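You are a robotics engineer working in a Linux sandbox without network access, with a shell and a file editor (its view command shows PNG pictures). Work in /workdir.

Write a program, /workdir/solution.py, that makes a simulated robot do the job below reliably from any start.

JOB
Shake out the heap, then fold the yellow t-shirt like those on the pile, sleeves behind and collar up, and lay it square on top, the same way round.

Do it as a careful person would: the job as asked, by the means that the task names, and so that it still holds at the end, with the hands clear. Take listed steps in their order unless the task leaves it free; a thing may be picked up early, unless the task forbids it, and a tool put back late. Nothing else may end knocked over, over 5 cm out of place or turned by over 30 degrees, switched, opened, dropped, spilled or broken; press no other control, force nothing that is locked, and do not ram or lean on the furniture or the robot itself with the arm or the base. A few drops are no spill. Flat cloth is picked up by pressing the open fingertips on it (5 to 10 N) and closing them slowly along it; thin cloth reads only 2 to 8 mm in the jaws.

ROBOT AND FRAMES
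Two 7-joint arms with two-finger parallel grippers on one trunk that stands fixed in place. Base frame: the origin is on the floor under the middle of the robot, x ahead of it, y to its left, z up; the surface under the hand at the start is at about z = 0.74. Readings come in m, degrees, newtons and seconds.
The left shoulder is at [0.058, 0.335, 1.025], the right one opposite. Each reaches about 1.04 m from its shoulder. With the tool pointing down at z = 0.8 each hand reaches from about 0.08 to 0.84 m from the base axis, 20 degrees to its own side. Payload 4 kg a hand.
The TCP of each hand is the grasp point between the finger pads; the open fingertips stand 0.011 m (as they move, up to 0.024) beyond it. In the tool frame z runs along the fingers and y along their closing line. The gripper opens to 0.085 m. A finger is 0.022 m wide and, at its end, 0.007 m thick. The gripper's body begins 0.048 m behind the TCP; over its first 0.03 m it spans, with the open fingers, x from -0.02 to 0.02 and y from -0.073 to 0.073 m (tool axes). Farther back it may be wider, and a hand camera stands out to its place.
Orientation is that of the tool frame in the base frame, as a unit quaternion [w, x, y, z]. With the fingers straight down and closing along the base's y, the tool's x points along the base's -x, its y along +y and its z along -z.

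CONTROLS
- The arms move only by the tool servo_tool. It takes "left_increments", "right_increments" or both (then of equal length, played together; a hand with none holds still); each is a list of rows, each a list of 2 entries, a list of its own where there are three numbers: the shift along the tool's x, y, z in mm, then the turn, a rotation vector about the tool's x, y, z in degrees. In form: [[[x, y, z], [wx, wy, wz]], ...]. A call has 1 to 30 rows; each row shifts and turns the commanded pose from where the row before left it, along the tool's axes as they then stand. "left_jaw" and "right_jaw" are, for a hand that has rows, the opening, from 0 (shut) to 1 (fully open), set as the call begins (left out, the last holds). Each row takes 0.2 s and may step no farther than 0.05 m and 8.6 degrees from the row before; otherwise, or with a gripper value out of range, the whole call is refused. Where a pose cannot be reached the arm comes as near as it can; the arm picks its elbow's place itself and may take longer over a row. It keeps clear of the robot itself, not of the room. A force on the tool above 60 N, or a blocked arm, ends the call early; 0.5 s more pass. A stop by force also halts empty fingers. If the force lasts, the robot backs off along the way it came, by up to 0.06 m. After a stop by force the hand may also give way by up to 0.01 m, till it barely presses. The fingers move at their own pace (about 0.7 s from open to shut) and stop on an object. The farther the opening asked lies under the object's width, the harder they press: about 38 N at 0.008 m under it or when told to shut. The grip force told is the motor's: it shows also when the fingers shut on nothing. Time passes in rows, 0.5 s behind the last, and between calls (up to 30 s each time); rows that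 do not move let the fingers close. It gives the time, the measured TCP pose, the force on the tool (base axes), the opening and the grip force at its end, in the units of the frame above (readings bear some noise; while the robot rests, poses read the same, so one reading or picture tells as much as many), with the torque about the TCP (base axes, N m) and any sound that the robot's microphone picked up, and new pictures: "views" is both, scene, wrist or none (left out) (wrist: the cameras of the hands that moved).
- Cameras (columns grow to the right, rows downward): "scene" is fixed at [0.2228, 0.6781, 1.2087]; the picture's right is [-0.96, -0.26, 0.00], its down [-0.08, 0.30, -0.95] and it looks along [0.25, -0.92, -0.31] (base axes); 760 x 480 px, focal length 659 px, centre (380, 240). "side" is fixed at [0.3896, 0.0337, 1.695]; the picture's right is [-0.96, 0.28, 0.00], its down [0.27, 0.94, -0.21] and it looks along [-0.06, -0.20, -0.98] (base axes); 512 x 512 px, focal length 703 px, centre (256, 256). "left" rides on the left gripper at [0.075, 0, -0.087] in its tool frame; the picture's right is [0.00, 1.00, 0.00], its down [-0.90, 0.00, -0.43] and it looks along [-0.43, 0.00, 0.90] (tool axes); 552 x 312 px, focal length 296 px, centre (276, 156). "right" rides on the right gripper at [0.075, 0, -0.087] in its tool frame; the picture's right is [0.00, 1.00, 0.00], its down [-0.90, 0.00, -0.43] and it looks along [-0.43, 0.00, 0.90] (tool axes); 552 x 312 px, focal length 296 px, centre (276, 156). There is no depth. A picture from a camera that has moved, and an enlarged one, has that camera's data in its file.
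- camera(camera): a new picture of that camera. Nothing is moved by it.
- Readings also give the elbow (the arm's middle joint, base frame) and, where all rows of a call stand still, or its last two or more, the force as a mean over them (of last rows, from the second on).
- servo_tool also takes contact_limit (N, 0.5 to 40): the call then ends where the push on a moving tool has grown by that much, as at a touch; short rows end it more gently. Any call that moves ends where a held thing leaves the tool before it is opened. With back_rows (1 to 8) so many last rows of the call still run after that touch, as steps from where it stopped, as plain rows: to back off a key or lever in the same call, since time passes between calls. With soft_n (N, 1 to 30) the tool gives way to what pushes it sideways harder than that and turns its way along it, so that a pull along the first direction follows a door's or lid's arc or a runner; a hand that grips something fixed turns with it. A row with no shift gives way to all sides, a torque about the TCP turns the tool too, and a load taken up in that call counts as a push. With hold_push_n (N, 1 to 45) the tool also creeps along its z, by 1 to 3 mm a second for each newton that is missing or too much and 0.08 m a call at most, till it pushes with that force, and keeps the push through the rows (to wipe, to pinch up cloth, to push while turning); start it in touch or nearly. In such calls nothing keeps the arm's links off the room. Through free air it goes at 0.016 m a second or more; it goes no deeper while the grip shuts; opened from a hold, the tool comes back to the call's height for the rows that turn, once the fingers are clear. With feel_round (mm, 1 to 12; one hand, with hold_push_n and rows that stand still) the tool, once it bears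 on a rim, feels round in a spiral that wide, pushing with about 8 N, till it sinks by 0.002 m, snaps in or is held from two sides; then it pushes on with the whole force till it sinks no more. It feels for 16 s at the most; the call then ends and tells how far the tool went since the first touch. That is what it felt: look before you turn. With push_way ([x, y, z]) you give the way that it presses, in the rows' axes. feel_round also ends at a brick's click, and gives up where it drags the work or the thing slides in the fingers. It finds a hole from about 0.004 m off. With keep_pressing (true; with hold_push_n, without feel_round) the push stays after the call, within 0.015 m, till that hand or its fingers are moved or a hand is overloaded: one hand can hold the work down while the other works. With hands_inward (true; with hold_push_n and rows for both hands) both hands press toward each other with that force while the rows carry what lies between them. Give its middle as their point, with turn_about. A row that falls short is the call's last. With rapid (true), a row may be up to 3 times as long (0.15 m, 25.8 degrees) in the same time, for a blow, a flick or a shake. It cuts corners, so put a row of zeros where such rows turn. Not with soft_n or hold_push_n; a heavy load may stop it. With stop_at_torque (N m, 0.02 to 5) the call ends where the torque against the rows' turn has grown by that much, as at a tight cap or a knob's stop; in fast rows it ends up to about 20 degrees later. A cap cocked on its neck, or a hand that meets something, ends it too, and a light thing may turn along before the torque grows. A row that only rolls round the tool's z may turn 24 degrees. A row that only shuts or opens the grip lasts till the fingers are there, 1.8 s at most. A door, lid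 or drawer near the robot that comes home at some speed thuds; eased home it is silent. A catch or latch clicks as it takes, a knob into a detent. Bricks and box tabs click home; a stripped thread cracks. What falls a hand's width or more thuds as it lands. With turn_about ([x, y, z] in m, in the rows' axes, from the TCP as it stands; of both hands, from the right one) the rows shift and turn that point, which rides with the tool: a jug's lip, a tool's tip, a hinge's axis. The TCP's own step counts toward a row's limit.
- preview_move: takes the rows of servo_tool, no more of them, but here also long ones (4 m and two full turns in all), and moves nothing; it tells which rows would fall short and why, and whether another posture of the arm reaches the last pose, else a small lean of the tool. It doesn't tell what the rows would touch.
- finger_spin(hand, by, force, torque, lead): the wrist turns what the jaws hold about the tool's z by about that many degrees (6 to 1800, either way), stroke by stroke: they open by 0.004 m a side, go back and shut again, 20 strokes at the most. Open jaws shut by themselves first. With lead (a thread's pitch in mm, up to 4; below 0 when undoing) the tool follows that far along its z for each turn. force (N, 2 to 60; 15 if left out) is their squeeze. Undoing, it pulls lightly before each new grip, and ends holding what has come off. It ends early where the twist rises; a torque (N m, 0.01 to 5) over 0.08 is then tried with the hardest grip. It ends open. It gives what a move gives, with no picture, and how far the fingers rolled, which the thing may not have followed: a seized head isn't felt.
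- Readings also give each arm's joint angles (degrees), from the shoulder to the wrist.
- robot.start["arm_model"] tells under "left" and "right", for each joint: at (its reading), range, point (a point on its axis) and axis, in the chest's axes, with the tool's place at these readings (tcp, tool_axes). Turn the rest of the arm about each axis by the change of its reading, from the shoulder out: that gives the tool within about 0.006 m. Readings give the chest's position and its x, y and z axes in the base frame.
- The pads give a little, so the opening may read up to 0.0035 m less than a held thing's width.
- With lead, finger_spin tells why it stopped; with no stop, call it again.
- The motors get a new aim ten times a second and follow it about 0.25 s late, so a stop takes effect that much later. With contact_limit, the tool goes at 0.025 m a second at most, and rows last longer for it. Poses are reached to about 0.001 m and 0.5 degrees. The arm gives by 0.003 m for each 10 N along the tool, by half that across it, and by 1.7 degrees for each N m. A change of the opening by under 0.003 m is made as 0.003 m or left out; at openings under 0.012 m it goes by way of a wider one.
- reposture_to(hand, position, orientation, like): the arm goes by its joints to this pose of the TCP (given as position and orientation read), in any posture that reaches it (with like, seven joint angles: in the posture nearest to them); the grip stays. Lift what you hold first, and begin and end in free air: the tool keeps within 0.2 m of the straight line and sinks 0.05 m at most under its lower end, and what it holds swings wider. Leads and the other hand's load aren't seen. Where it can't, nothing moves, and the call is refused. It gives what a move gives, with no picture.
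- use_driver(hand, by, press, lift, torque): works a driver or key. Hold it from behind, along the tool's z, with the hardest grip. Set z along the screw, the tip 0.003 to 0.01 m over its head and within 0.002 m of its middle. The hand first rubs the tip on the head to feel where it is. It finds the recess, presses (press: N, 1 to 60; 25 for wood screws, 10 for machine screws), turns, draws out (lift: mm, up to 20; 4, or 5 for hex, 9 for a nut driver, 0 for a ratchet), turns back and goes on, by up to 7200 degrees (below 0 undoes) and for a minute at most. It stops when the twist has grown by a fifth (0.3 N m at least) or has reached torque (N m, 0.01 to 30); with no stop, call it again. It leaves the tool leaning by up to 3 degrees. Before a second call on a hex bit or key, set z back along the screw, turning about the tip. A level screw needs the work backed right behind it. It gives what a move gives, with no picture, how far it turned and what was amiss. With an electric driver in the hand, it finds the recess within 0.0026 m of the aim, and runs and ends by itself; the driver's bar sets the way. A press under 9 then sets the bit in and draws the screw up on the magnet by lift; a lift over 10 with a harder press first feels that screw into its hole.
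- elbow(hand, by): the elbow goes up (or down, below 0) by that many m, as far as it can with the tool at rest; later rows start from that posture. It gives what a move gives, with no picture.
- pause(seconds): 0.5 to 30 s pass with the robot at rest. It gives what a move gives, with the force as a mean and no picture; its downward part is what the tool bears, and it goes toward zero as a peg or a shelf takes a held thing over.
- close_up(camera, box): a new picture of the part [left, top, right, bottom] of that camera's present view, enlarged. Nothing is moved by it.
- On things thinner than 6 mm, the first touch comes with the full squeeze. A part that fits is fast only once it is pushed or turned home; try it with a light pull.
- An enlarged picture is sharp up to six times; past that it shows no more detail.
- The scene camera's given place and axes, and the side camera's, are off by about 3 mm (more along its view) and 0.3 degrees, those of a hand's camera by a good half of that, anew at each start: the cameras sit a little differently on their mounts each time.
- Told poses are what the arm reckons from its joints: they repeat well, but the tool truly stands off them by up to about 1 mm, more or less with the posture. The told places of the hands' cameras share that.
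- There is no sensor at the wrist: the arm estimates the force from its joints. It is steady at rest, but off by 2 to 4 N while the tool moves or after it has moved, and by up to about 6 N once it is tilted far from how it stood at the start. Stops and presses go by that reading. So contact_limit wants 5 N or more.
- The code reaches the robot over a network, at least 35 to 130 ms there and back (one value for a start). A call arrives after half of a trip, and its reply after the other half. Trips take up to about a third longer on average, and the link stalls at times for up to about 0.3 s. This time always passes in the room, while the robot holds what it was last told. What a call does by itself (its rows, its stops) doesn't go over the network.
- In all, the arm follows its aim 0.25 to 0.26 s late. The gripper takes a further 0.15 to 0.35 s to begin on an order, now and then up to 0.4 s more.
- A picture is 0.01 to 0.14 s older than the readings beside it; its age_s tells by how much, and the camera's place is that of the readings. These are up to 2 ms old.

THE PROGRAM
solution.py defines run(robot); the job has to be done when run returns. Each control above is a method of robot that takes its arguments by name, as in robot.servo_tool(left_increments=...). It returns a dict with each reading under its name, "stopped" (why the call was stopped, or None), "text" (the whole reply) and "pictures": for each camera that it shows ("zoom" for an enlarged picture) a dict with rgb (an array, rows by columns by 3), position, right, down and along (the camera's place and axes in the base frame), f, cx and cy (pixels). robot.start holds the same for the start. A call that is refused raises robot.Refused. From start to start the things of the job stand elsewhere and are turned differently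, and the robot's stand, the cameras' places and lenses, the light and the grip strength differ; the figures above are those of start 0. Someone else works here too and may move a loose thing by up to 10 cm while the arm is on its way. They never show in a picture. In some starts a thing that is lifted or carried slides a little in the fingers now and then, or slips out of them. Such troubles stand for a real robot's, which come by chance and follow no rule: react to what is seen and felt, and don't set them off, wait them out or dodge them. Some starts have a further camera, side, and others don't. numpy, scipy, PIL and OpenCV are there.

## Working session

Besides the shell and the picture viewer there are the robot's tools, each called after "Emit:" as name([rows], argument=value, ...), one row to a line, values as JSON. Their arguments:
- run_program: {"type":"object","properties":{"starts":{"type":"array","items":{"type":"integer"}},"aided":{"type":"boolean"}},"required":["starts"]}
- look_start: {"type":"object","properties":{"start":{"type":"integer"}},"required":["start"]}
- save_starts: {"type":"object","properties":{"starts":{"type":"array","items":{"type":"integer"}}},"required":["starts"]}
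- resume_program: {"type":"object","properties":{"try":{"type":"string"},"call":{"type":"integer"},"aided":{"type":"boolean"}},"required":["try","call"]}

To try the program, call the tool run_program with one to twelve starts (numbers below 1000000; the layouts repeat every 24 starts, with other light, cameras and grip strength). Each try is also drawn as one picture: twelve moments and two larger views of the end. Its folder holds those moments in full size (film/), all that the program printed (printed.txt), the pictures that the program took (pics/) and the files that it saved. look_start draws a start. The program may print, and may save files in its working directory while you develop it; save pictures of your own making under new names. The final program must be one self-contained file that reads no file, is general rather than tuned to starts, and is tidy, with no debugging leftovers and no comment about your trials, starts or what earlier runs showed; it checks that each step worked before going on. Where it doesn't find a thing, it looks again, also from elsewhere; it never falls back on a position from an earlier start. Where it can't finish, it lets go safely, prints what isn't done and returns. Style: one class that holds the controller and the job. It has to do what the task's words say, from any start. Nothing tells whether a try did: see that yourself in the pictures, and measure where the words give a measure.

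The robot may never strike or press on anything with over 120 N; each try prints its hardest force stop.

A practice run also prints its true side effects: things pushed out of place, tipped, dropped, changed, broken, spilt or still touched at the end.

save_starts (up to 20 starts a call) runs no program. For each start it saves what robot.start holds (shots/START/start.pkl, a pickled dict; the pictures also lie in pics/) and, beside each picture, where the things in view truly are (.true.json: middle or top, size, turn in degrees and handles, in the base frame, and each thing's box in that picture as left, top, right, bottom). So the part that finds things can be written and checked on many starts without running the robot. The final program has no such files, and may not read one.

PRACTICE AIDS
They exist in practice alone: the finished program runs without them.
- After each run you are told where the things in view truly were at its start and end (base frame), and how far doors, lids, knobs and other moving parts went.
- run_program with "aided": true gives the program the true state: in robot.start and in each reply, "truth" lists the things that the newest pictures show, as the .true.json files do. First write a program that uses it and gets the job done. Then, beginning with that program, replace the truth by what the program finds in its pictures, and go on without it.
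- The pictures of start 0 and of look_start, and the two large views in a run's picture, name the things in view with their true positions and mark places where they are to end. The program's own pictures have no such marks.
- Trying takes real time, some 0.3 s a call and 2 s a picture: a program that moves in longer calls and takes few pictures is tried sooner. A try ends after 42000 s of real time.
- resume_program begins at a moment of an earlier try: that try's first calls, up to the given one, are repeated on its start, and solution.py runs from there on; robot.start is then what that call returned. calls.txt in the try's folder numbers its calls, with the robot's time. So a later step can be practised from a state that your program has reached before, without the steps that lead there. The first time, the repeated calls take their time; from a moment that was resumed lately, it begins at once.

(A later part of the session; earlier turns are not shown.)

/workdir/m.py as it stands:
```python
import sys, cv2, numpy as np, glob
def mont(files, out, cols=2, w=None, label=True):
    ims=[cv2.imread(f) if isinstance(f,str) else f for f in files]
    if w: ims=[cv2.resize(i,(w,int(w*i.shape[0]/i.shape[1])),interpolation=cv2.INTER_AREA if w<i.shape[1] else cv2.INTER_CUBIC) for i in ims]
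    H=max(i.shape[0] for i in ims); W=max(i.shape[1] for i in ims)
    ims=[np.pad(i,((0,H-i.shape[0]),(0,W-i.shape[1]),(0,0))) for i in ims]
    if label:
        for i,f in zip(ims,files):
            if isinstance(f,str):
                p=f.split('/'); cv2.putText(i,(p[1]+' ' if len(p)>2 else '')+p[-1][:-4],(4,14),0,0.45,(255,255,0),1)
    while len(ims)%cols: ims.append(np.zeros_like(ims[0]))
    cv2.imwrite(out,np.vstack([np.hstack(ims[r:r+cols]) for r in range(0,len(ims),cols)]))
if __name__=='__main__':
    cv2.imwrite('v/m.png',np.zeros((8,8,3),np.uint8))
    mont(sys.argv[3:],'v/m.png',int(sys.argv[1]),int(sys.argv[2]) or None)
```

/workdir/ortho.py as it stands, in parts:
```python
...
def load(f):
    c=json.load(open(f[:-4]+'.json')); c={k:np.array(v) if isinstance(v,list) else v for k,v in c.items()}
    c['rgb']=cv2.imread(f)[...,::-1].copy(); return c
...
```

Emit:
run_program(starts=[0,5,14,11,21,22,23,20,19,15,10,9], aided=true)

```text
start 0: the program ran to its end; ended at 8 s after 3 calls; force stops 0; side effects: none; picture: runs/007_start0/film.png
truly, at the start (base frame, m): yellow t-shirt middle [0.451, -0.044, 0.774], its own corners (two of the hem, then the upper outer ends) [[0.349, -0.066, 0.742], [0.444, -0.076, 0.741], [0.528, -0.104, 0.743], [0.415, 0.053, 0.741]], the middle of its top edge [0.549, -0.001, 0.751], 23% lying open; folded yellow t-shirt middle [0.44, -0.271, 0.778], turned -115.0 degrees; folded yellow t-shirt middle [0.439, -0.27, 0.758], turned -116.0 degrees; pile board middle [0.444, -0.271, 0.744], turned -116.0 degrees
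truly, at the end (base frame, m): yellow t-shirt middle [0.451, -0.044, 0.774], its own corners (two of the hem, then the upper outer ends) [[0.349, -0.066, 0.742], [0.444, -0.076, 0.741], [0.528, -0.104, 0.743], [0.415, 0.053, 0.741]], the middle of its top edge [0.549, -0.001, 0.751], 23% lying open; folded yellow t-shirt middle [0.44, -0.271, 0.778], turned -115.0 degrees; folded yellow t-shirt middle [0.439, -0.27, 0.758], turned -116.0 degrees; pile board middle [0.444, -0.271, 0.744], turned -116.0 degrees
clock: 5.2
left_position: [0.4201, 0.2806, 1.2998]
left_orientation: [0.02, 0.993, 0.003, 0.118]
left_contact_force: [0.7, 0.7, 1.8]
left_ft_torque: [-0.13, -0.08, -0.05]
left_width: 0.0851
left_grasp_force: 0.3
left_joint angles: [-15.0, 3.2, -24.6, 57.5, 1.4, 105.9, -9.2]
left_elbow: [0.0781, 0.3412, 1.445]
right_position: [0.42, -0.2803, 1.3002]
right_orientation: [-0.018, 0.993, -0.001, 0.118]
right_contact_force: [0.0, -0.2, -1.8]
right_ft_torque: [-0.1, -0.1, 0.0]
right_width: 0.0851
right_grasp_force: 0.0
right_joint angles: [-19.9, 3.7, -30.7, 57.1, 2.4, 106.1, -9.7]
right_elbow: [0.08, -0.3439, 1.4451]
left joints allow a turn about the tool's z of: [180.0, -160.0]
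right joints allow a turn about the tool's z of: [160.0, -190.0]
chest position: [0.0001, -0.0001, 1.0248]
chest axes: [[1.0, 0.0, 0.0], [0.0, 1.0, 0.0], [0.0, 0.0, 1.0]]
[   10.9 clk    6.9] pile stopped: None l: p[0.4195, 0.2799, 1.2995] F[1.0, 1.4, 3.3] w0.0851 r: p[0.4098, -0.2707, 1.0008] F[0.1, -0.3, -1.9] w0.0851
[   12.5 clk    7.9] pile stopped: None l: p[0.4195, 0.2799, 1.2995] F[1.0, 1.4, 3.3] w0.0851 r: p[0.4097, -0.2707, 1.0008] F[0.6, -0.1, -1.7] w0.0851

start 5: the program ran to its end; ended at 4 s after 3 calls; force stops 0; side effects: none; picture: runs/007_start5/film.png
truly, at the start (base frame, m): yellow t-shirt middle [0.652, -0.287, 0.774], its own corners (two of the hem, then the upper outer ends) [[0.552, -0.317, 0.742], [0.647, -0.319, 0.741], [0.733, -0.34, 0.743], [0.607, -0.194, 0.741]], the middle of its top edge [0.745, -0.235, 0.751], 22% lying open; folded yellow t-shirt middle [0.624, -0.517, 0.778], turned -77.0 degrees; folded yellow t-shirt middle [0.626, -0.51, 0.758], turned -79.0 degrees; pile board middle [0.627, -0.515, 0.744], turned -78.0 degrees
truly, at the end (base frame, m): yellow t-shirt middle [0.652, -0.287, 0.774], its own corners (two of the hem, then the upper outer ends) [[0.552, -0.317, 0.742], [0.647, -0.319, 0.741], [0.733, -0.34, 0.743], [0.607, -0.194, 0.741]], the middle of its top edge [0.745, -0.235, 0.751], 22% lying open; folded yellow t-shirt middle [0.624, -0.517, 0.778], turned -77.0 degrees; folded yellow t-shirt middle [0.626, -0.51, 0.758], turned -79.0 degrees; pile board middle [0.627, -0.515, 0.744], turned -78.0 degrees
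[    4.6 clk    2.3] !! right hand out of reach, approached as far as the arm can row 8 (row 8: joint 6, 7 at its end (1 is at the shoulder); short by 0.007 m and 4.0 degrees)
clock: 2.3
left_position: [0.399, 0.1356, 1.1033]
left_orientation: [0.0, -0.53, 0.848, -0.002]
left_contact_force: [-1.7, -0.2, 0.7]
left_ft_torque: [0.1, -0.27, 0.02]
left_width: 0.0853
left_grasp_force: 0.1
left_joint angles: [47.5, 10.5, 22.4, 84.8, -4.1, 85.3, 90.9]
left_elbow: [0.118, 0.276, 1.438]
right_position: [0.449, -0.3422, 1.0799]
right_orientation: [0.001, 0.499, 0.866, -0.001]
right_contact_force: [1.6, -2.6, 0.2]
right_ft_torque: [0.27, 0.21, -0.07]
right_width: 0.0853
right_grasp_force: 0.0
right_joint angles: [44.9, 57.1, 123.2, 89.8, -52.5, 117.3, -175.4]
right_elbow: [0.323, -0.0892, 1.2492]
right hand out of reach, approached as far as the arm can: row 8 (row 8: joint 6, 7 at its end (1 is at the shoulder); short by 0.007 m and 4.0 degrees)
left joints allow a turn about the tool's z of: [90.0, -320.0]
right joints allow a turn about the tool's z of: [0.0, -360.0]
chest position: [-0.0, 0.0, 1.0247]
chest axes: [[1.0, 0.0001, 0.0], [-0.0001, 1.0, 0.0001], [0.0, -0.0001, 1.0]]
[    6.1 clk    3.1] !! right hand out of reach, approached as far as the arm can row 1 (row 1: joint 6, 7 at its end (1 is at the shoulder); short by 0.047 m and 24.0 degrees)
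[    6.1 clk    3.1] pile stopped: None l: p[0.3993, 0.1351, 1.103] F[-1.4, -0.2, 0.4] w0.0853 r: p[0.4479, -0.3444, 1.0791] F[1.6, -2.0, 1.3] w0.0853
[    7.9 clk    4.0] pile stopped: None l: p[0.3993, 0.1351, 1.103] F[-1.4, -0.2, 0.2] w0.0853 r: p[0.4479, -0.3444, 1.079] F[1.7, -1.9, 1.4] w0.0853

start 14: the program ran to its end; ended at 7 s after 3 calls; force stops 0; side effects: none; picture: runs/007_start14/film.png
truly, at the start (base frame, m): yellow t-shirt middle [0.655, 0.341, 0.774], its own corners (two of the hem, then the upper outer ends) [[0.554, 0.315, 0.742], [0.648, 0.309, 0.741], [0.733, 0.284, 0.743], [0.614, 0.436, 0.741]], the middle of its top edge [0.751, 0.388, 0.751], 23% lying open; folded yellow t-shirt middle [0.659, 0.026, 0.778], turned -114.0 degrees; folded yellow t-shirt middle [0.659, 0.027, 0.758], turned -116.0 degrees
truly, at the end (base frame, m): yellow t-shirt middle [0.655, 0.341, 0.774], its own corners (two of the hem, then the upper outer ends) [[0.554, 0.315, 0.742], [0.648, 0.309, 0.741], [0.733, 0.284, 0.743], [0.614, 0.436, 0.741]], the middle of its top edge [0.751, 0.388, 0.751], 23% lying open; folded yellow t-shirt middle [0.659, 0.026, 0.778], turned -114.0 degrees; folded yellow t-shirt middle [0.659, 0.027, 0.758], turned -116.0 degrees; pile board middle [0.663, 0.027, 0.744], turned -115.0 degrees
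[    4.5 clk    2.9] !! left hand out of reach, approached as far as the arm can row 9 (row 9: joint 6, 7 at its end (1 is at the shoulder); short by 0.019 m and 8.0 degrees)
clock: 2.9
left_position: [0.4524, 0.3818, 1.0879]
left_orientation: [0.002, -0.528, 0.849, 0.0]
left_contact_force: [0.3, -1.7, 1.3]
left_ft_torque: [0.22, 0.15, 0.01]
left_width: 0.0852
left_grasp_force: 0.1
left_joint angles: [38.8, 55.9, 122.0, 87.4, -52.5, 117.4, -175.4]
left_elbow: [0.3429, 0.1219, 1.2559]
left hand out of reach, approached as far as the arm can: row 9 (row 9: joint 6, 7 at its end (1 is at the shoulder); short by 0.019 m and 8.0 degrees)
right_position: [0.4022, -0.1709, 1.1272]
right_orientation: [-0.001, 0.589, 0.808, 0.002]
right_contact_force: [-0.1, 1.3, 1.3]
right_ft_torque: [-0.03, 0.04, 0.17]
right_width: 0.0852
right_grasp_force: 0.1
right_joint angles: [37.6, 8.3, 15.7, 82.7, -2.4, 89.1, 85.8]
right_elbow: [0.1129, -0.2961, 1.4412]
left joints allow a turn about the tool's z of: [360.0, 0.0]
right joints allow a turn about the tool's z of: [270.0, -90.0]
chest position: [0.0001, 0.0, 1.0249]
chest axes: [[1.0, -0.0001, 0.0], [0.0001, 1.0, 0.0], [0.0, 0.0, 1.0]]
[    8.5 clk    5.6] pile stopped: None l: p[0.4522, 0.3822, 1.0879] F[-0.3, -1.1, 0.9] w0.0852 r: p[0.6288, 0.0263, 0.9988] F[-0.5, 0.7, -0.5] w0.0852
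[   10.3 clk    6.6] pile stopped: None l: p[0.4522, 0.3821, 1.0879] F[-0.2, -1.0, 0.9] w0.0852 r: p[0.6284, 0.0265, 0.9991] F[-0.4, 0.3, -0.6] w0.0852

start 11: the program ran to its end; ended at 8 s after 3 calls; force stops 0; side effects: none; picture: runs/007_start11/film.png
truly, at the start (base frame, m): yellow t-shirt middle [0.443, 0.011, 0.774], its own corners (two of the hem, then the upper outer ends) [[0.339, 0.005, 0.742], [0.431, -0.02, 0.741], [0.51, -0.06, 0.743], [0.422, 0.112, 0.741]], the middle of its top edge [0.546, 0.038, 0.751], 23% lying open; folded yellow t-shirt middle [0.588, -0.276, 0.778], turned -123.0 degrees; folded yellow t-shirt middle [0.586, -0.272, 0.758], turned -124.0 degrees; pile board middle [0.592, -0.276, 0.744], turned -124.0 degrees
truly, at the end (base frame, m): yellow t-shirt middle [0.443, 0.011, 0.774], its own corners (two of the hem, then the upper outer ends) [[0.339, 0.005, 0.742], [0.431, -0.02, 0.741], [0.51, -0.06, 0.743], [0.422, 0.112, 0.741]], the middle of its top edge [0.546, 0.038, 0.751], 23% lying open; folded yellow t-shirt middle [0.588, -0.276, 0.778], turned -123.0 degrees; folded yellow t-shirt middle [0.586, -0.272, 0.758], turned -124.0 degrees; pile board middle [0.592, -0.276, 0.744], turned -124.0 degrees
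clock: 5.2
left_position: [0.4198, 0.2803, 1.3002]
left_orientation: [0.018, 0.993, 0.001, 0.118]
left_contact_force: [0.0, 1.5, -2.4]
left_ft_torque: [-0.15, 0.1, 0.03]
left_width: 0.0851
left_grasp_force: 0.0
left_joint angles: [-10.9, 3.0, -20.2, 57.5, 1.2, 105.9, -8.8]
left_elbow: [0.078, 0.3389, 1.4449]
right_position: [0.4197, -0.2807, 1.3003]
right_orientation: [-0.018, 0.993, 0.001, 0.119]
right_contact_force: [-0.5, -0.3, -0.1]
right_ft_torque: [0.05, -0.05, 0.09]
right_width: 0.0851
right_grasp_force: 0.1
right_joint angles: [-8.5, 2.7, -17.2, 57.8, 0.8, 105.8, -8.2]
right_elbow: [0.077, -0.3379, 1.4449]
left joints allow a turn about the tool's z of: [180.0, -160.0]
right joints allow a turn about the tool's z of: [160.0, -180.0]
chest position: [-0.0001, 0.0001, 1.0249]
chest axes: [[1.0, 0.0, 0.0], [0.0, 1.0, 0.0], [0.0, 0.0, 1.0]]
[   10.6 clk    6.5] pile stopped: None l: p[0.4197, 0.2802, 1.2997] F[0.1, 0.6, -1.1] w0.0851 r: p[0.5572, -0.2758, 1.0008] F[-1.5, 0.9, 1.0] w0.0851
[   12.3 clk    7.5] pile stopped: None l: p[0.4198, 0.28, 1.2997] F[0.0, 0.6, -1.2] w0.0851 r: p[0.5574, -0.2762, 0.9998] F[-1.7, 0.3, -0.2] w0.0851

start 21: the program ran to its end; ended at 8 s after 3 calls; force stops 0; side effects: none; picture: runs/007_start21/film.png
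truly, at the start (base frame, m): yellow t-shirt middle [0.552, 0.013, 0.774], its own corners (two of the hem, then the upper outer ends) [[0.463, -0.041, 0.742], [0.556, -0.02, 0.741], [0.644, -0.019, 0.743], [0.486, 0.093, 0.741]], the middle of its top edge [0.631, 0.085, 0.751], 22% lying open; folded yellow t-shirt middle [0.512, -0.292, 0.778], turned -59.0 degrees; folded yellow t-shirt middle [0.512, -0.29, 0.758], turned -61.0 degrees; pile board middle [0.514, -0.289, 0.744], turned -60.0 degrees
truly, at the end (base frame, m): yellow t-shirt middle [0.552, 0.013, 0.774], its own corners (two of the hem, then the upper outer ends) [[0.463, -0.041, 0.742], [0.556, -0.02, 0.741], [0.644, -0.019, 0.743], [0.486, 0.093, 0.741]], the middle of its top edge [0.631, 0.085, 0.751], 22% lying open; folded yellow t-shirt middle [0.512, -0.292, 0.778], turned -59.0 degrees; folded yellow t-shirt middle [0.512, -0.29, 0.758], turned -61.0 degrees; pile board middle [0.514, -0.289, 0.744], turned -60.0 degrees
clock: 5.2
left_position: [0.4202, 0.2791, 1.3003]
left_orientation: [0.019, 0.993, 0.0, 0.118]
left_contact_force: [0.0, 0.3, -2.0]
left_ft_torque: [-0.28, -0.04, 0.0]
left_width: 0.0853
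left_grasp_force: 0.1
left_joint angles: [-0.2, 2.6, -8.5, 57.7, 0.2, 106.0, -8.1]
left_elbow: [0.078, 0.336, 1.4451]
right_position: [0.4204, -0.2799, 1.2995]
right_orientation: [-0.019, 0.993, -0.001, 0.119]
right_contact_force: [1.4, -1.1, -3.2]
right_ft_torque: [0.35, -0.01, 0.05]
right_width: 0.0853
right_grasp_force: 0.1
right_joint angles: [-9.6, 2.8, -18.7, 57.9, 1.0, 105.6, -8.7]
right_elbow: [0.0771, -0.3389, 1.445]
left joints allow a turn about the tool's z of: [180.0, -160.0]
right joints allow a turn about the tool's z of: [160.0, -180.0]
chest position: [0.0001, -0.0, 1.0247]
chest axes: [[1.0, 0.0, -0.0002], [0.0, 1.0, 0.0001], [0.0002, -0.0001, 1.0]]
[   12.2 clk    7.4] pile stopped: None l: p[0.42, 0.2794, 1.3007] F[-0.4, 0.4, -1.0] w0.0853 r: p[0.4824, -0.2928, 1.0012] F[0.0, -0.1, 0.7] w0.0853
[   14.0 clk    8.4] pile stopped: None l: p[0.42, 0.2794, 1.3007] F[-0.4, 0.4, -0.9] w0.0853 r: p[0.4824, -0.2928, 1.0009] F[0.0, -0.1, 0.7] w0.0853

start 22: the program ran to its end; ended at 8 s after 3 calls; force stops 0; side effects: none; picture: runs/007_start22/film.png
truly, at the start (base frame, m): yellow t-shirt middle [0.604, -0.056, 0.774], its own corners (two of the hem, then the upper outer ends) [[0.5, -0.064, 0.742], [0.592, -0.087, 0.741], [0.671, -0.126, 0.743], [0.581, 0.045, 0.741]], the middle of its top edge [0.706, -0.027, 0.751], 23% lying open; folded yellow t-shirt middle [0.661, -0.295, 0.778], turned -93.0 degrees; folded yellow t-shirt middle [0.664, -0.293, 0.758], turned -94.0 degrees; pile board middle [0.664, -0.294, 0.744], turned -93.0 degrees
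truly, at the end (base frame, m): yellow t-shirt middle [0.604, -0.056, 0.774], its own corners (two of the hem, then the upper outer ends) [[0.5, -0.064, 0.742], [0.592, -0.087, 0.741], [0.671, -0.126, 0.743], [0.581, 0.045, 0.741]], the middle of its top edge [0.706, -0.027, 0.751], 23% lying open; folded yellow t-shirt middle [0.661, -0.295, 0.778], turned -93.0 degrees; folded yellow t-shirt middle [0.664, -0.293, 0.758], turned -94.0 degrees; pile board middle [0.664, -0.294, 0.744], turned -93.0 degrees
clock: 5.2
left_position: [0.4203, 0.2802, 1.3005]
left_orientation: [0.02, 0.993, 0.001, 0.117]
left_contact_force: [-0.6, -0.1, -1.0]
left_ft_torque: [0.07, -0.12, -0.01]
left_width: 0.0851
left_grasp_force: 0.0
left_joint angles: [0.2, 2.7, -7.6, 57.5, -0.1, 106.2, -7.9]
left_elbow: [0.0791, 0.335, 1.445]
right_position: [0.421, -0.2803, 1.3006]
right_orientation: [-0.017, 0.993, 0.0, 0.119]
right_contact_force: [1.7, -1.0, -1.5]
right_ft_torque: [0.2, 0.29, 0.22]
right_width: 0.0851
right_grasp_force: 0.0
right_joint angles: [-22.1, 3.8, -33.5, 57.0, 2.9, 106.0, -9.9]
right_elbow: [0.08, -0.3449, 1.445]
left joints allow a turn about the tool's z of: [180.0, -160.0]
right joints allow a turn about the tool's z of: [160.0, -190.0]
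chest position: [0.0001, -0.0, 1.0247]
chest axes: [[1.0, 0.0, -0.0001], [0.0, 1.0, 0.0], [0.0001, 0.0, 1.0]]
[   12.3 clk    6.7] pile stopped: None l: p[0.4197, 0.2802, 1.3013] F[-0.7, 1.0, -0.7] w0.0851 r: p[0.6307, -0.2939, 1.0018] F[0.3, 0.3, -0.4] w0.0851
[   14.8 clk    7.7] pile stopped: None l: p[0.4202, 0.28, 1.301] F[-0.5, 0.8, -1.0] w0.0851 r: p[0.6312, -0.2946, 1.0002] F[0.6, 0.8, -1.1] w0.0851

start 23: the program ran to its end; ended at 9 s after 3 calls; force stops 0; side effects: none; picture: runs/007_start23/film.png
truly, at the start (base frame, m): yellow t-shirt middle [0.59, -0.011, 0.774], its own corners (two of the hem, then the upper outer ends) [[0.505, -0.07, 0.742], [0.596, -0.043, 0.741], [0.684, -0.036, 0.743], [0.519, 0.064, 0.741]], the middle of its top edge [0.663, 0.067, 0.751], 23% lying open; folded yellow t-shirt middle [0.574, -0.309, 0.778], turned -89.0 degrees; folded yellow t-shirt middle [0.578, -0.306, 0.758], turned -90.0 degrees; pile board middle [0.577, -0.307, 0.744], turned -90.0 degrees
truly, at the end (base frame, m): yellow t-shirt middle [0.59, -0.011, 0.774], its own corners (two of the hem, then the upper outer ends) [[0.505, -0.07, 0.742], [0.596, -0.043, 0.741], [0.684, -0.036, 0.743], [0.519, 0.064, 0.741]], the middle of its top edge [0.663, 0.067, 0.751], 23% lying open; folded yellow t-shirt middle [0.574, -0.309, 0.778], turned -89.0 degrees; folded yellow t-shirt middle [0.578, -0.306, 0.758], turned -90.0 degrees; pile board middle [0.577, -0.307, 0.744], turned -90.0 degrees
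clock: 5.2
left_position: [0.4207, 0.2797, 1.3001]
left_orientation: [0.02, 0.993, 0.001, 0.118]
left_contact_force: [-0.4, -2.5, 0.4]
left_ft_torque: [0.22, -0.21, 0.08]
left_width: 0.0851
left_grasp_force: 0.0
left_joint angles: [2.5, 2.6, -5.2, 57.8, -0.2, 105.9, -7.9]
left_elbow: [0.0781, 0.3351, 1.4451]
right_position: [0.4195, -0.2804, 1.3001]
right_orientation: [-0.016, 0.993, -0.001, 0.118]
right_contact_force: [0.9, -0.7, 0.1]
right_ft_torque: [0.22, 0.09, 0.17]
right_width: 0.0851
right_grasp_force: 0.2
right_joint angles: [-29.4, 4.3, -42.2, 57.1, 4.1, 106.0, -10.8]
right_elbow: [0.08, -0.349, 1.4449]
left joints allow a turn about the tool's z of: [180.0, -160.0]
right joints allow a turn about the tool's z of: [160.0, -210.0]
chest position: [-0.0, -0.0003, 1.0248]
chest axes: [[1.0, 0.0, 0.0], [0.0, 1.0, 0.0001], [0.0, -0.0001, 1.0]]
[   12.6 clk    7.4] pile stopped: None l: p[0.4202, 0.2797, 1.3] F[-0.3, -1.1, 0.5] w0.0851 r: p[0.5438, -0.3096, 1.0008] F[0.3, 0.3, 0.1] w0.0851
[   15.5 clk    9.2] pile stopped: None l: p[0.4203, 0.2798, 1.3001] F[-0.4, -1.1, 0.5] w0.0851 r: p[0.544, -0.3094, 0.9996] F[0.1, 0.5, 0.1] w0.0851

start 20: the program ran to its end; ended at 8 s after 3 calls; force stops 0; side effects: none; picture: runs/007_start20/film.png
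truly, at the start (base frame, m): yellow t-shirt middle [0.587, 0.012, 0.774], its own corners (two of the hem, then the upper outer ends) [[0.491, -0.028, 0.742], [0.585, -0.021, 0.741], [0.673, -0.033, 0.743], [0.533, 0.101, 0.741]], the middle of its top edge [0.674, 0.073, 0.751], 23% lying open; folded yellow t-shirt middle [0.472, -0.19, 0.778], turned -89.0 degrees; folded yellow t-shirt middle [0.476, -0.187, 0.758], turned -90.0 degrees; pile board middle [0.476, -0.188, 0.744], turned -89.0 degrees
truly, at the end (base frame, m): yellow t-shirt middle [0.587, 0.012, 0.774], its own corners (two of the hem, then the upper outer ends) [[0.491, -0.028, 0.742], [0.585, -0.021, 0.741], [0.673, -0.033, 0.743], [0.533, 0.101, 0.741]], the middle of its top edge [0.674, 0.073, 0.751], 23% lying open; folded yellow t-shirt middle [0.472, -0.19, 0.778], turned -89.0 degrees; folded yellow t-shirt middle [0.476, -0.187, 0.758], turned -90.0 degrees; pile board middle [0.476, -0.188, 0.744], turned -89.0 degrees
clock: 5.2
left_position: [0.4201, 0.2799, 1.3015]
left_orientation: [0.015, 0.993, 0.0, 0.117]
left_contact_force: [-0.6, 0.4, -1.2]
left_ft_torque: [0.0, -0.26, -0.13]
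left_width: 0.0853
left_grasp_force: 0.0
left_joint angles: [-6.3, 3.1, -15.6, 57.1, 1.2, 106.4, -8.7]
left_elbow: [0.0798, 0.338, 1.445]
right_position: [0.4196, -0.2807, 1.3008]
right_orientation: [-0.018, 0.993, -0.001, 0.12]
right_contact_force: [-1.3, -0.4, -1.3]
right_ft_torque: [0.07, -0.29, -0.16]
right_width: 0.0853
right_grasp_force: 0.2
right_joint angles: [-5.9, 2.5, -14.6, 57.8, 0.8, 105.7, -8.4]
right_elbow: [0.0759, -0.3369, 1.4449]
left joints allow a turn about the tool's z of: [180.0, -160.0]
right joints allow a turn about the tool's z of: [160.0, -180.0]
chest position: [0.0001, 0.0, 1.0248]
chest axes: [[1.0, 0.0, -0.0001], [0.0, 1.0, 0.0], [0.0001, 0.0, 1.0]]
[   11.6 clk    6.6] pile stopped: None l: p[0.4196, 0.2799, 1.3008] F[-0.8, 0.4, -0.8] w0.0853 r: p[0.442, -0.1897, 1.0005] F[0.9, 0.1, 2.4] w0.0853
[   13.1 clk    7.6] pile stopped: None l: p[0.4198, 0.2799, 1.3008] F[-0.7, -0.1, -0.6] w0.0853 r: p[0.4418, -0.1899, 1.0001] F[1.6, 0.0, 1.9] w0.0853

start 19: the program ran to its end; ended at 8 s after 3 calls; force stops 0; side effects: none; picture: runs/007_start19/film.png
truly, at the start (base frame, m): yellow t-shirt middle [0.64, 0.095, 0.774], its own corners (two of the hem, then the upper outer ends) [[0.537, 0.106, 0.742], [0.623, 0.067, 0.741], [0.694, 0.014, 0.743], [0.636, 0.199, 0.741]], the middle of its top edge [0.747, 0.106, 0.751], 22% lying open; folded yellow t-shirt middle [0.636, -0.222, 0.778], turned -103.0 degrees; folded yellow t-shirt middle [0.638, -0.22, 0.758], turned -105.0 degrees; pile board middle [0.64, -0.221, 0.744], turned -104.0 degrees
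truly, at the end (base frame, m): yellow t-shirt middle [0.64, 0.095, 0.774], its own corners (two of the hem, then the upper outer ends) [[0.537, 0.106, 0.742], [0.623, 0.067, 0.741], [0.694, 0.014, 0.743], [0.636, 0.199, 0.741]], the middle of its top edge [0.747, 0.106, 0.751], 22% lying open; folded yellow t-shirt middle [0.636, -0.222, 0.778], turned -103.0 degrees; folded yellow t-shirt middle [0.638, -0.22, 0.758], turned -105.0 degrees; pile board middle [0.64, -0.221, 0.744], turned -104.0 degrees
clock: 5.3
left_position: [0.4201, 0.2787, 1.3002]
left_orientation: [0.017, 0.993, -0.001, 0.119]
left_contact_force: [-0.2, -0.4, 0.5]
left_ft_torque: [-0.23, 0.02, 0.1]
left_width: 0.0851
left_grasp_force: 0.1
left_joint angles: [-26.8, 4.1, -39.3, 57.1, 3.7, 105.8, -10.6]
left_elbow: [0.0799, 0.3479, 1.4452]
right_position: [0.4202, -0.2801, 1.3008]
right_orientation: [-0.019, 0.993, 0.0, 0.118]
right_contact_force: [-0.1, 0.5, 0.2]
right_ft_torque: [-0.05, -0.08, -0.11]
right_width: 0.0851
right_grasp_force: 0.1
right_joint angles: [5.8, 2.4, -1.7, 57.8, -0.3, 106.0, -7.6]
right_elbow: [0.078, -0.3341, 1.4451]
left joints allow a turn about the tool's z of: [190.0, -160.0]
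right joints allow a turn about the tool's z of: [160.0, -180.0]
chest position: [0.0002, 0.0001, 1.0249]
chest axes: [[1.0, 0.0, 0.0], [0.0, 1.0, 0.0], [0.0, 0.0, 1.0]]
[   11.0 clk    6.7] pile stopped: None l: p[0.4196, 0.2796, 1.2997] F[-0.8, -0.3, 0.8] w0.0851 r: p[0.6064, -0.2228, 1.0021] F[-0.1, 0.6, 3.7] w0.0851
[   12.5 clk    7.8] pile stopped: None l: p[0.42, 0.2796, 1.2996] F[-0.4, -0.6, 0.6] w0.0851 r: p[0.6061, -0.2227, 1.0009] F[0.0, 0.6, 2.5] w0.0851

start 15: the program ran to its end; ended at 9 s after 3 calls; force stops 0; side effects: none; picture: runs/007_start15/film.png
truly, at the start (base frame, m): yellow t-shirt middle [0.471, 0.064, 0.774], its own corners (two of the hem, then the upper outer ends) [[0.367, 0.06, 0.742], [0.458, 0.034, 0.741], [0.536, -0.009, 0.743], [0.452, 0.165, 0.741]], the middle of its top edge [0.575, 0.089, 0.751], 23% lying open; folded yellow t-shirt middle [0.585, -0.197, 0.778], turned -75.0 degrees; folded yellow t-shirt middle [0.587, -0.19, 0.758], turned -77.0 degrees; pile board middle [0.588, -0.195, 0.744], turned -76.0 degrees
truly, at the end (base frame, m): yellow t-shirt middle [0.471, 0.064, 0.774], its own corners (two of the hem, then the upper outer ends) [[0.367, 0.06, 0.742], [0.458, 0.034, 0.741], [0.536, -0.009, 0.743], [0.452, 0.165, 0.741]], the middle of its top edge [0.575, 0.089, 0.751], 23% lying open; folded yellow t-shirt middle [0.585, -0.197, 0.778], turned -75.0 degrees; folded yellow t-shirt middle [0.587, -0.19, 0.758], turned -77.0 degrees; pile board middle [0.588, -0.195, 0.744], turned -76.0 degrees
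clock: 5.3
left_position: [0.4199, 0.2803, 1.3001]
left_orientation: [0.018, 0.993, 0.003, 0.119]
left_contact_force: [-0.8, 2.4, 0.0]
left_ft_torque: [-0.33, -0.2, -0.29]
left_width: 0.0852
left_grasp_force: 0.1
left_joint angles: [-8.6, 2.9, -17.8, 57.6, 1.1, 105.9, -9.0]
left_elbow: [0.078, 0.3379, 1.4449]
right_position: [0.42, -0.2806, 1.3001]
right_orientation: [-0.019, 0.993, 0.0, 0.117]
right_contact_force: [-1.6, 0.6, -3.1]
right_ft_torque: [-0.11, -0.55, -0.13]
right_width: 0.0852
right_grasp_force: 0.1
right_joint angles: [-6.1, 2.9, -14.7, 57.5, 0.6, 106.1, -8.3]
right_elbow: [0.0792, -0.3381, 1.445]
left joints allow a turn about the tool's z of: [180.0, -160.0]
right joints allow a turn about the tool's z of: [160.0, -180.0]
chest position: [0.0001, 0.0001, 1.0249]
chest axes: [[1.0, 0.0, -0.0001], [0.0, 1.0, 0.0], [0.0001, 0.0, 1.0]]
[   11.0 clk    7.4] pile stopped: None l: p[0.4196, 0.2797, 1.3002] F[0.2, 0.8, -0.1] w0.0852 r: p[0.5559, -0.1983, 1.0012] F[-0.8, -0.2, -2.3] w0.0852
[   15.1 clk    9.1] pile stopped: None l: p[0.4195, 0.2797, 1.3003] F[0.2, 0.7, -0.1] w0.0852 r: p[0.5549, -0.1971, 1.0001] F[-0.1, -1.0, -2.1] w0.0852

start 10: the program ran to its end; ended at 8 s after 3 calls; force stops 0; side effects: none; picture: runs/007_start10/film.png
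truly, at the start (base frame, m): yellow t-shirt middle [0.474, 0.029, 0.774], its own corners (two of the hem, then the upper outer ends) [[0.37, 0.036, 0.742], [0.458, 0.0, 0.741], [0.531, -0.05, 0.743], [0.465, 0.132, 0.741]], the middle of its top edge [0.58, 0.044, 0.751], 23% lying open; folded yellow t-shirt middle [0.629, -0.23, 0.778], turned -80.0 degrees; folded yellow t-shirt middle [0.632, -0.224, 0.758], turned -81.0 degrees; pile board middle [0.632, -0.228, 0.744], turned -80.0 degrees
truly, at the end (base frame, m): yellow t-shirt middle [0.474, 0.029, 0.774], its own corners (two of the hem, then the upper outer ends) [[0.37, 0.036, 0.742], [0.458, 0.0, 0.741], [0.531, -0.05, 0.743], [0.465, 0.132, 0.741]], the middle of its top edge [0.58, 0.044, 0.751], 23% lying open; folded yellow t-shirt middle [0.629, -0.23, 0.778], turned -80.0 degrees; folded yellow t-shirt middle [0.632, -0.224, 0.758], turned -81.0 degrees; pile board middle [0.632, -0.228, 0.744], turned -80.0 degrees
clock: 5.3
left_position: [0.4195, 0.2799, 1.3011]
left_orientation: [0.02, 0.993, 0.001, 0.12]
left_contact_force: [1.2, -0.5, 0.0]
left_ft_torque: [-0.04, 0.2, -0.03]
left_width: 0.0853
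left_grasp_force: 0.0
left_joint angles: [3.2, 2.2, -4.5, 58.0, -0.2, 105.8, -7.8]
left_elbow: [0.0762, 0.334, 1.445]
right_position: [0.4189, -0.2804, 1.3007]
right_orientation: [-0.018, 0.992, -0.001, 0.121]
right_contact_force: [0.0, 0.9, 0.9]
right_ft_torque: [-0.29, 0.23, -0.04]
right_width: 0.0853
right_grasp_force: 0.0
right_joint angles: [0.5, 2.2, -7.5, 58.2, 0.2, 105.6, -8.0]
right_elbow: [0.0751, -0.3348, 1.4448]
left joints allow a turn about the tool's z of: [180.0, -160.0]
right joints allow a turn about the tool's z of: [160.0, -180.0]
chest position: [-0.0001, 0.0002, 1.0248]
chest axes: [[1.0, 0.0, 0.0001], [0.0, 1.0, 0.0], [-0.0001, 0.0, 1.0]]
[   11.3 clk    6.7] pile stopped: None l: p[0.4194, 0.28, 1.3008] F[0.7, -1.2, 0.4] w0.0853 r: p[0.599, -0.2301, 1.0012] F[-0.4, -0.4, 0.4] w0.0853
[   13.2 clk    7.8] pile stopped: None l: p[0.4198, 0.2799, 1.3007] F[0.7, -1.5, 0.2] w0.0853 r: p[0.5987, -0.2303, 1.0] F[-1.3, -0.2, -0.6] w0.0853

start 9: the program ran to its end; ended at 4 s after 3 calls; force stops 0; side effects: none; picture: runs/007_start9/film.png
truly, at the start (base frame, m): yellow t-shirt middle [0.501, -0.099, 0.774], its own corners (two of the hem, then the upper outer ends) [[0.398, -0.115, 0.742], [0.491, -0.131, 0.741], [0.573, -0.164, 0.743], [0.47, 0.0, 0.741]], the middle of its top edge [0.601, -0.062, 0.751], 23% lying open; folded yellow t-shirt middle [0.648, -0.341, 0.778], turned -70.0 degrees; folded yellow t-shirt middle [0.649, -0.334, 0.758], turned -71.0 degrees; pile board middle [0.651, -0.338, 0.744], turned -71.0 degrees
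truly, at the end (base frame, m): yellow t-shirt middle [0.501, -0.099, 0.774], its own corners (two of the hem, then the upper outer ends) [[0.398, -0.115, 0.742], [0.491, -0.131, 0.741], [0.573, -0.164, 0.743], [0.47, 0.0, 0.741]], the middle of its top edge [0.601, -0.062, 0.751], 23% lying open; folded yellow t-shirt middle [0.648, -0.341, 0.778], turned -70.0 degrees; folded yellow t-shirt middle [0.649, -0.334, 0.758], turned -71.0 degrees; pile board middle [0.651, -0.338, 0.744], turned -71.0 degrees
[    4.2 clk    2.2] !! right hand out of reach, approached as far as the arm can row 7 (row 7: joint 6, 7 at its end (1 is at the shoulder); short by 0.006 m and 4.0 degrees)
clock: 2.2
left_position: [0.4323, 0.1964, 1.1034]
left_orientation: [0.001, -0.468, 0.884, -0.002]
left_contact_force: [0.7, 1.0, -0.7]
left_ft_torque: [-0.13, -0.06, 0.05]
left_width: 0.0853
left_grasp_force: 0.1
left_joint angles: [4.5, 12.2, -19.3, 82.9, 4.0, 85.4, 100.5]
left_elbow: [0.1469, 0.3291, 1.4369]
right_position: [0.4764, -0.3123, 1.0722]
right_orientation: [0.001, 0.44, 0.898, -0.001]
right_contact_force: [-0.2, 0.6, -0.5]
right_ft_torque: [0.03, -0.07, -0.02]
right_width: 0.0853
right_grasp_force: 0.0
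right_joint angles: [46.6, 58.4, 120.2, 86.1, -56.0, 117.4, -175.3]
right_elbow: [0.319, -0.078, 1.2411]
right hand out of reach, approached as far as the arm can: row 7 (row 7: joint 6, 7 at its end (1 is at the shoulder); short by 0.006 m and 4.0 degrees)
left joints allow a turn about the tool's z of: [80.0, -280.0]
right joints allow a turn about the tool's z of: [0.0, -360.0]
chest position: [0.0001, 0.0001, 1.0246]
chest axes: [[1.0, 0.0001, 0.0], [-0.0001, 1.0, 0.0], [0.0, 0.0, 1.0]]
[    5.9 clk    2.9] !! right hand out of reach, approached as far as the arm can row 1 (row 1: joint 6, 7 at its end (1 is at the shoulder); short by 0.027 m and 21.0 degrees)
[    5.9 clk    2.9] pile stopped: None l: p[0.4324, 0.1965, 1.1035] F[0.6, 1.0, -0.7] w0.0853 r: p[0.4765, -0.3125, 1.0709] F[0.3, 0.9, -0.2] w0.0853
[    7.4 clk    3.9] pile stopped: None l: p[0.4324, 0.1965, 1.1034] F[0.7, 1.0, -0.7] w0.0853 r: p[0.4765, -0.3125, 1.0709] F[0.3, 1.0, -0.2] w0.0853
```

```bash
cd /workdir; ls runs; ls runs/007_start0/pics/*.png; python3 m.py 4 400 $(for s in 0 5 14 11 22 23; do echo runs/007_start$s/pics/001_left.png runs/007_start$s/pics/001_right.png; done) runs/007_start{0,5,14,22}/pics/002_right.png
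```

```text
003_start4
004_start4
005_start4
006_start13
006_start18
006_start4
007_start0
007_start10
007_start11
007_start14
007_start15
007_start19
007_start20
007_start21
007_start22
007_start23
007_start5
007_start9
runs/007_start0/pics/000_left.png
runs/007_start0/pics/000_right.png
runs/007_start0/pics/000_scene.png
runs/007_start0/pics/000_side.png
runs/007_start0/pics/001_left.png
runs/007_start0/pics/001_right.png
runs/007_start0/pics/003_right.png
runs/007_start0/pics/004_right.png[ WARN:0@0.079] global loadsave.cpp:275 findDecoder imread_('runs/007_start0/pics/002_right.png'): can't open/read file: check file path/integrity
[ WARN:0@0.090] global loadsave.cpp:275 findDecoder imread_('runs/007_start22/pics/002_right.png'): can't open/read file: check file path/integrity
Traceback (most recent call last):
  File "/workdir/m.py", line 15, in <module>
    mont(sys.argv[3:],'v/m.png',int(sys.argv[1]),int(sys.argv[2]) or None)
    ~~~~^^^^^^^^^^^^^^^^^^^^^^^^^^^^^^^^^^^^^^^^^^^^^^^^^^^^^^^^^^^^^^^^^^
  File "/workdir/m.py", line 4, in mont
    if w: ims=[cv2.resize(i,(w,int(w*i.shape[0]/i.shape[1])),interpolation=cv2.INTER_AREA if w<i.shape[1] else cv2.INTER_CUBIC) for i in ims]
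                                     ^^^^^^^
AttributeError: 'NoneType' object has no attribute 'shape'
```

View /workdir/v/m.png

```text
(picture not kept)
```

```bash
cd /workdir; python3 m.py 4 380 $(for s in 0 11 22 23; do echo runs/007_start$s/pics/001_left.png runs/007_start$s/pics/001_right.png; done) runs/007_start{0,11,22,23}/pics/003_right.png; python3 -c "
import pickle
for i in list(range(26))+[100,1001,54321,777777]:
    s=pickle.load(open(f'shots/{i}/start.pkl','rb'))
    if max(abs(s['left_joint angles'][2]),abs(s['right_joint angles'][2]))>68 or min(s['left_joint angles'][6],s['right_joint angles'][6])<100: print(i,s['left_joint angles'],s['right_joint angles'])
"
```

```text
5 [53.5, 23.4, 7.6, 76.0, -3.0, 80.7, 133.9] [24.8, 22.1, 50.3, 93.1, -17.7, 73.2, -151.4]
9 [7.2, 20.2, -30.5, 81.8, 10.3, 80.7, 142.2] [36.1, 30.5, 60.1, 85.7, -26.7, 79.1, -154.4]
14 [6.2, 25.8, 42.6, 83.9, -17.6, 77.2, -142.5] [45.9, 19.3, 0.6, 74.5, -0.2, 86.2, 134.7]
19 [-39.4, 31.6, -79.4, 81.6, 31.0, 91.6, 142.7] [8.6, 19.1, -28.0, 80.0, 8.9, 83.1, 143.8]
22 [-10.0, 21.2, -31.4, 84.8, 11.2, 77.1, 157.8] [-30.3, 21.7, -72.0, 87.2, 20.6, 86.0, 138.1]
23 [7.0, 34.5, -33.0, 71.2, 18.2, 79.2, 141.3] [-48.2, 32.0, -85.7, 86.3, 31.9, 90.8, 143.8]
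1001 [57.6, 23.3, 77.0, 89.2, -22.7, 85.4, -159.8] [-7.0, 15.8, -40.5, 84.1, 10.3, 83.8, 146.5]
54321 [-2.3, 21.8, -43.4, 83.1, 15.0, 81.1, 138.6] [-33.9, 32.9, -71.1, 88.8, 31.4, 80.8, 140.5]
777777 [-3.2, 19.1, -42.5, 77.3, 12.7, 88.4, 142.0] [-49.2, 36.3, -89.5, 90.9, 36.3, 89.0, 139.1]
```

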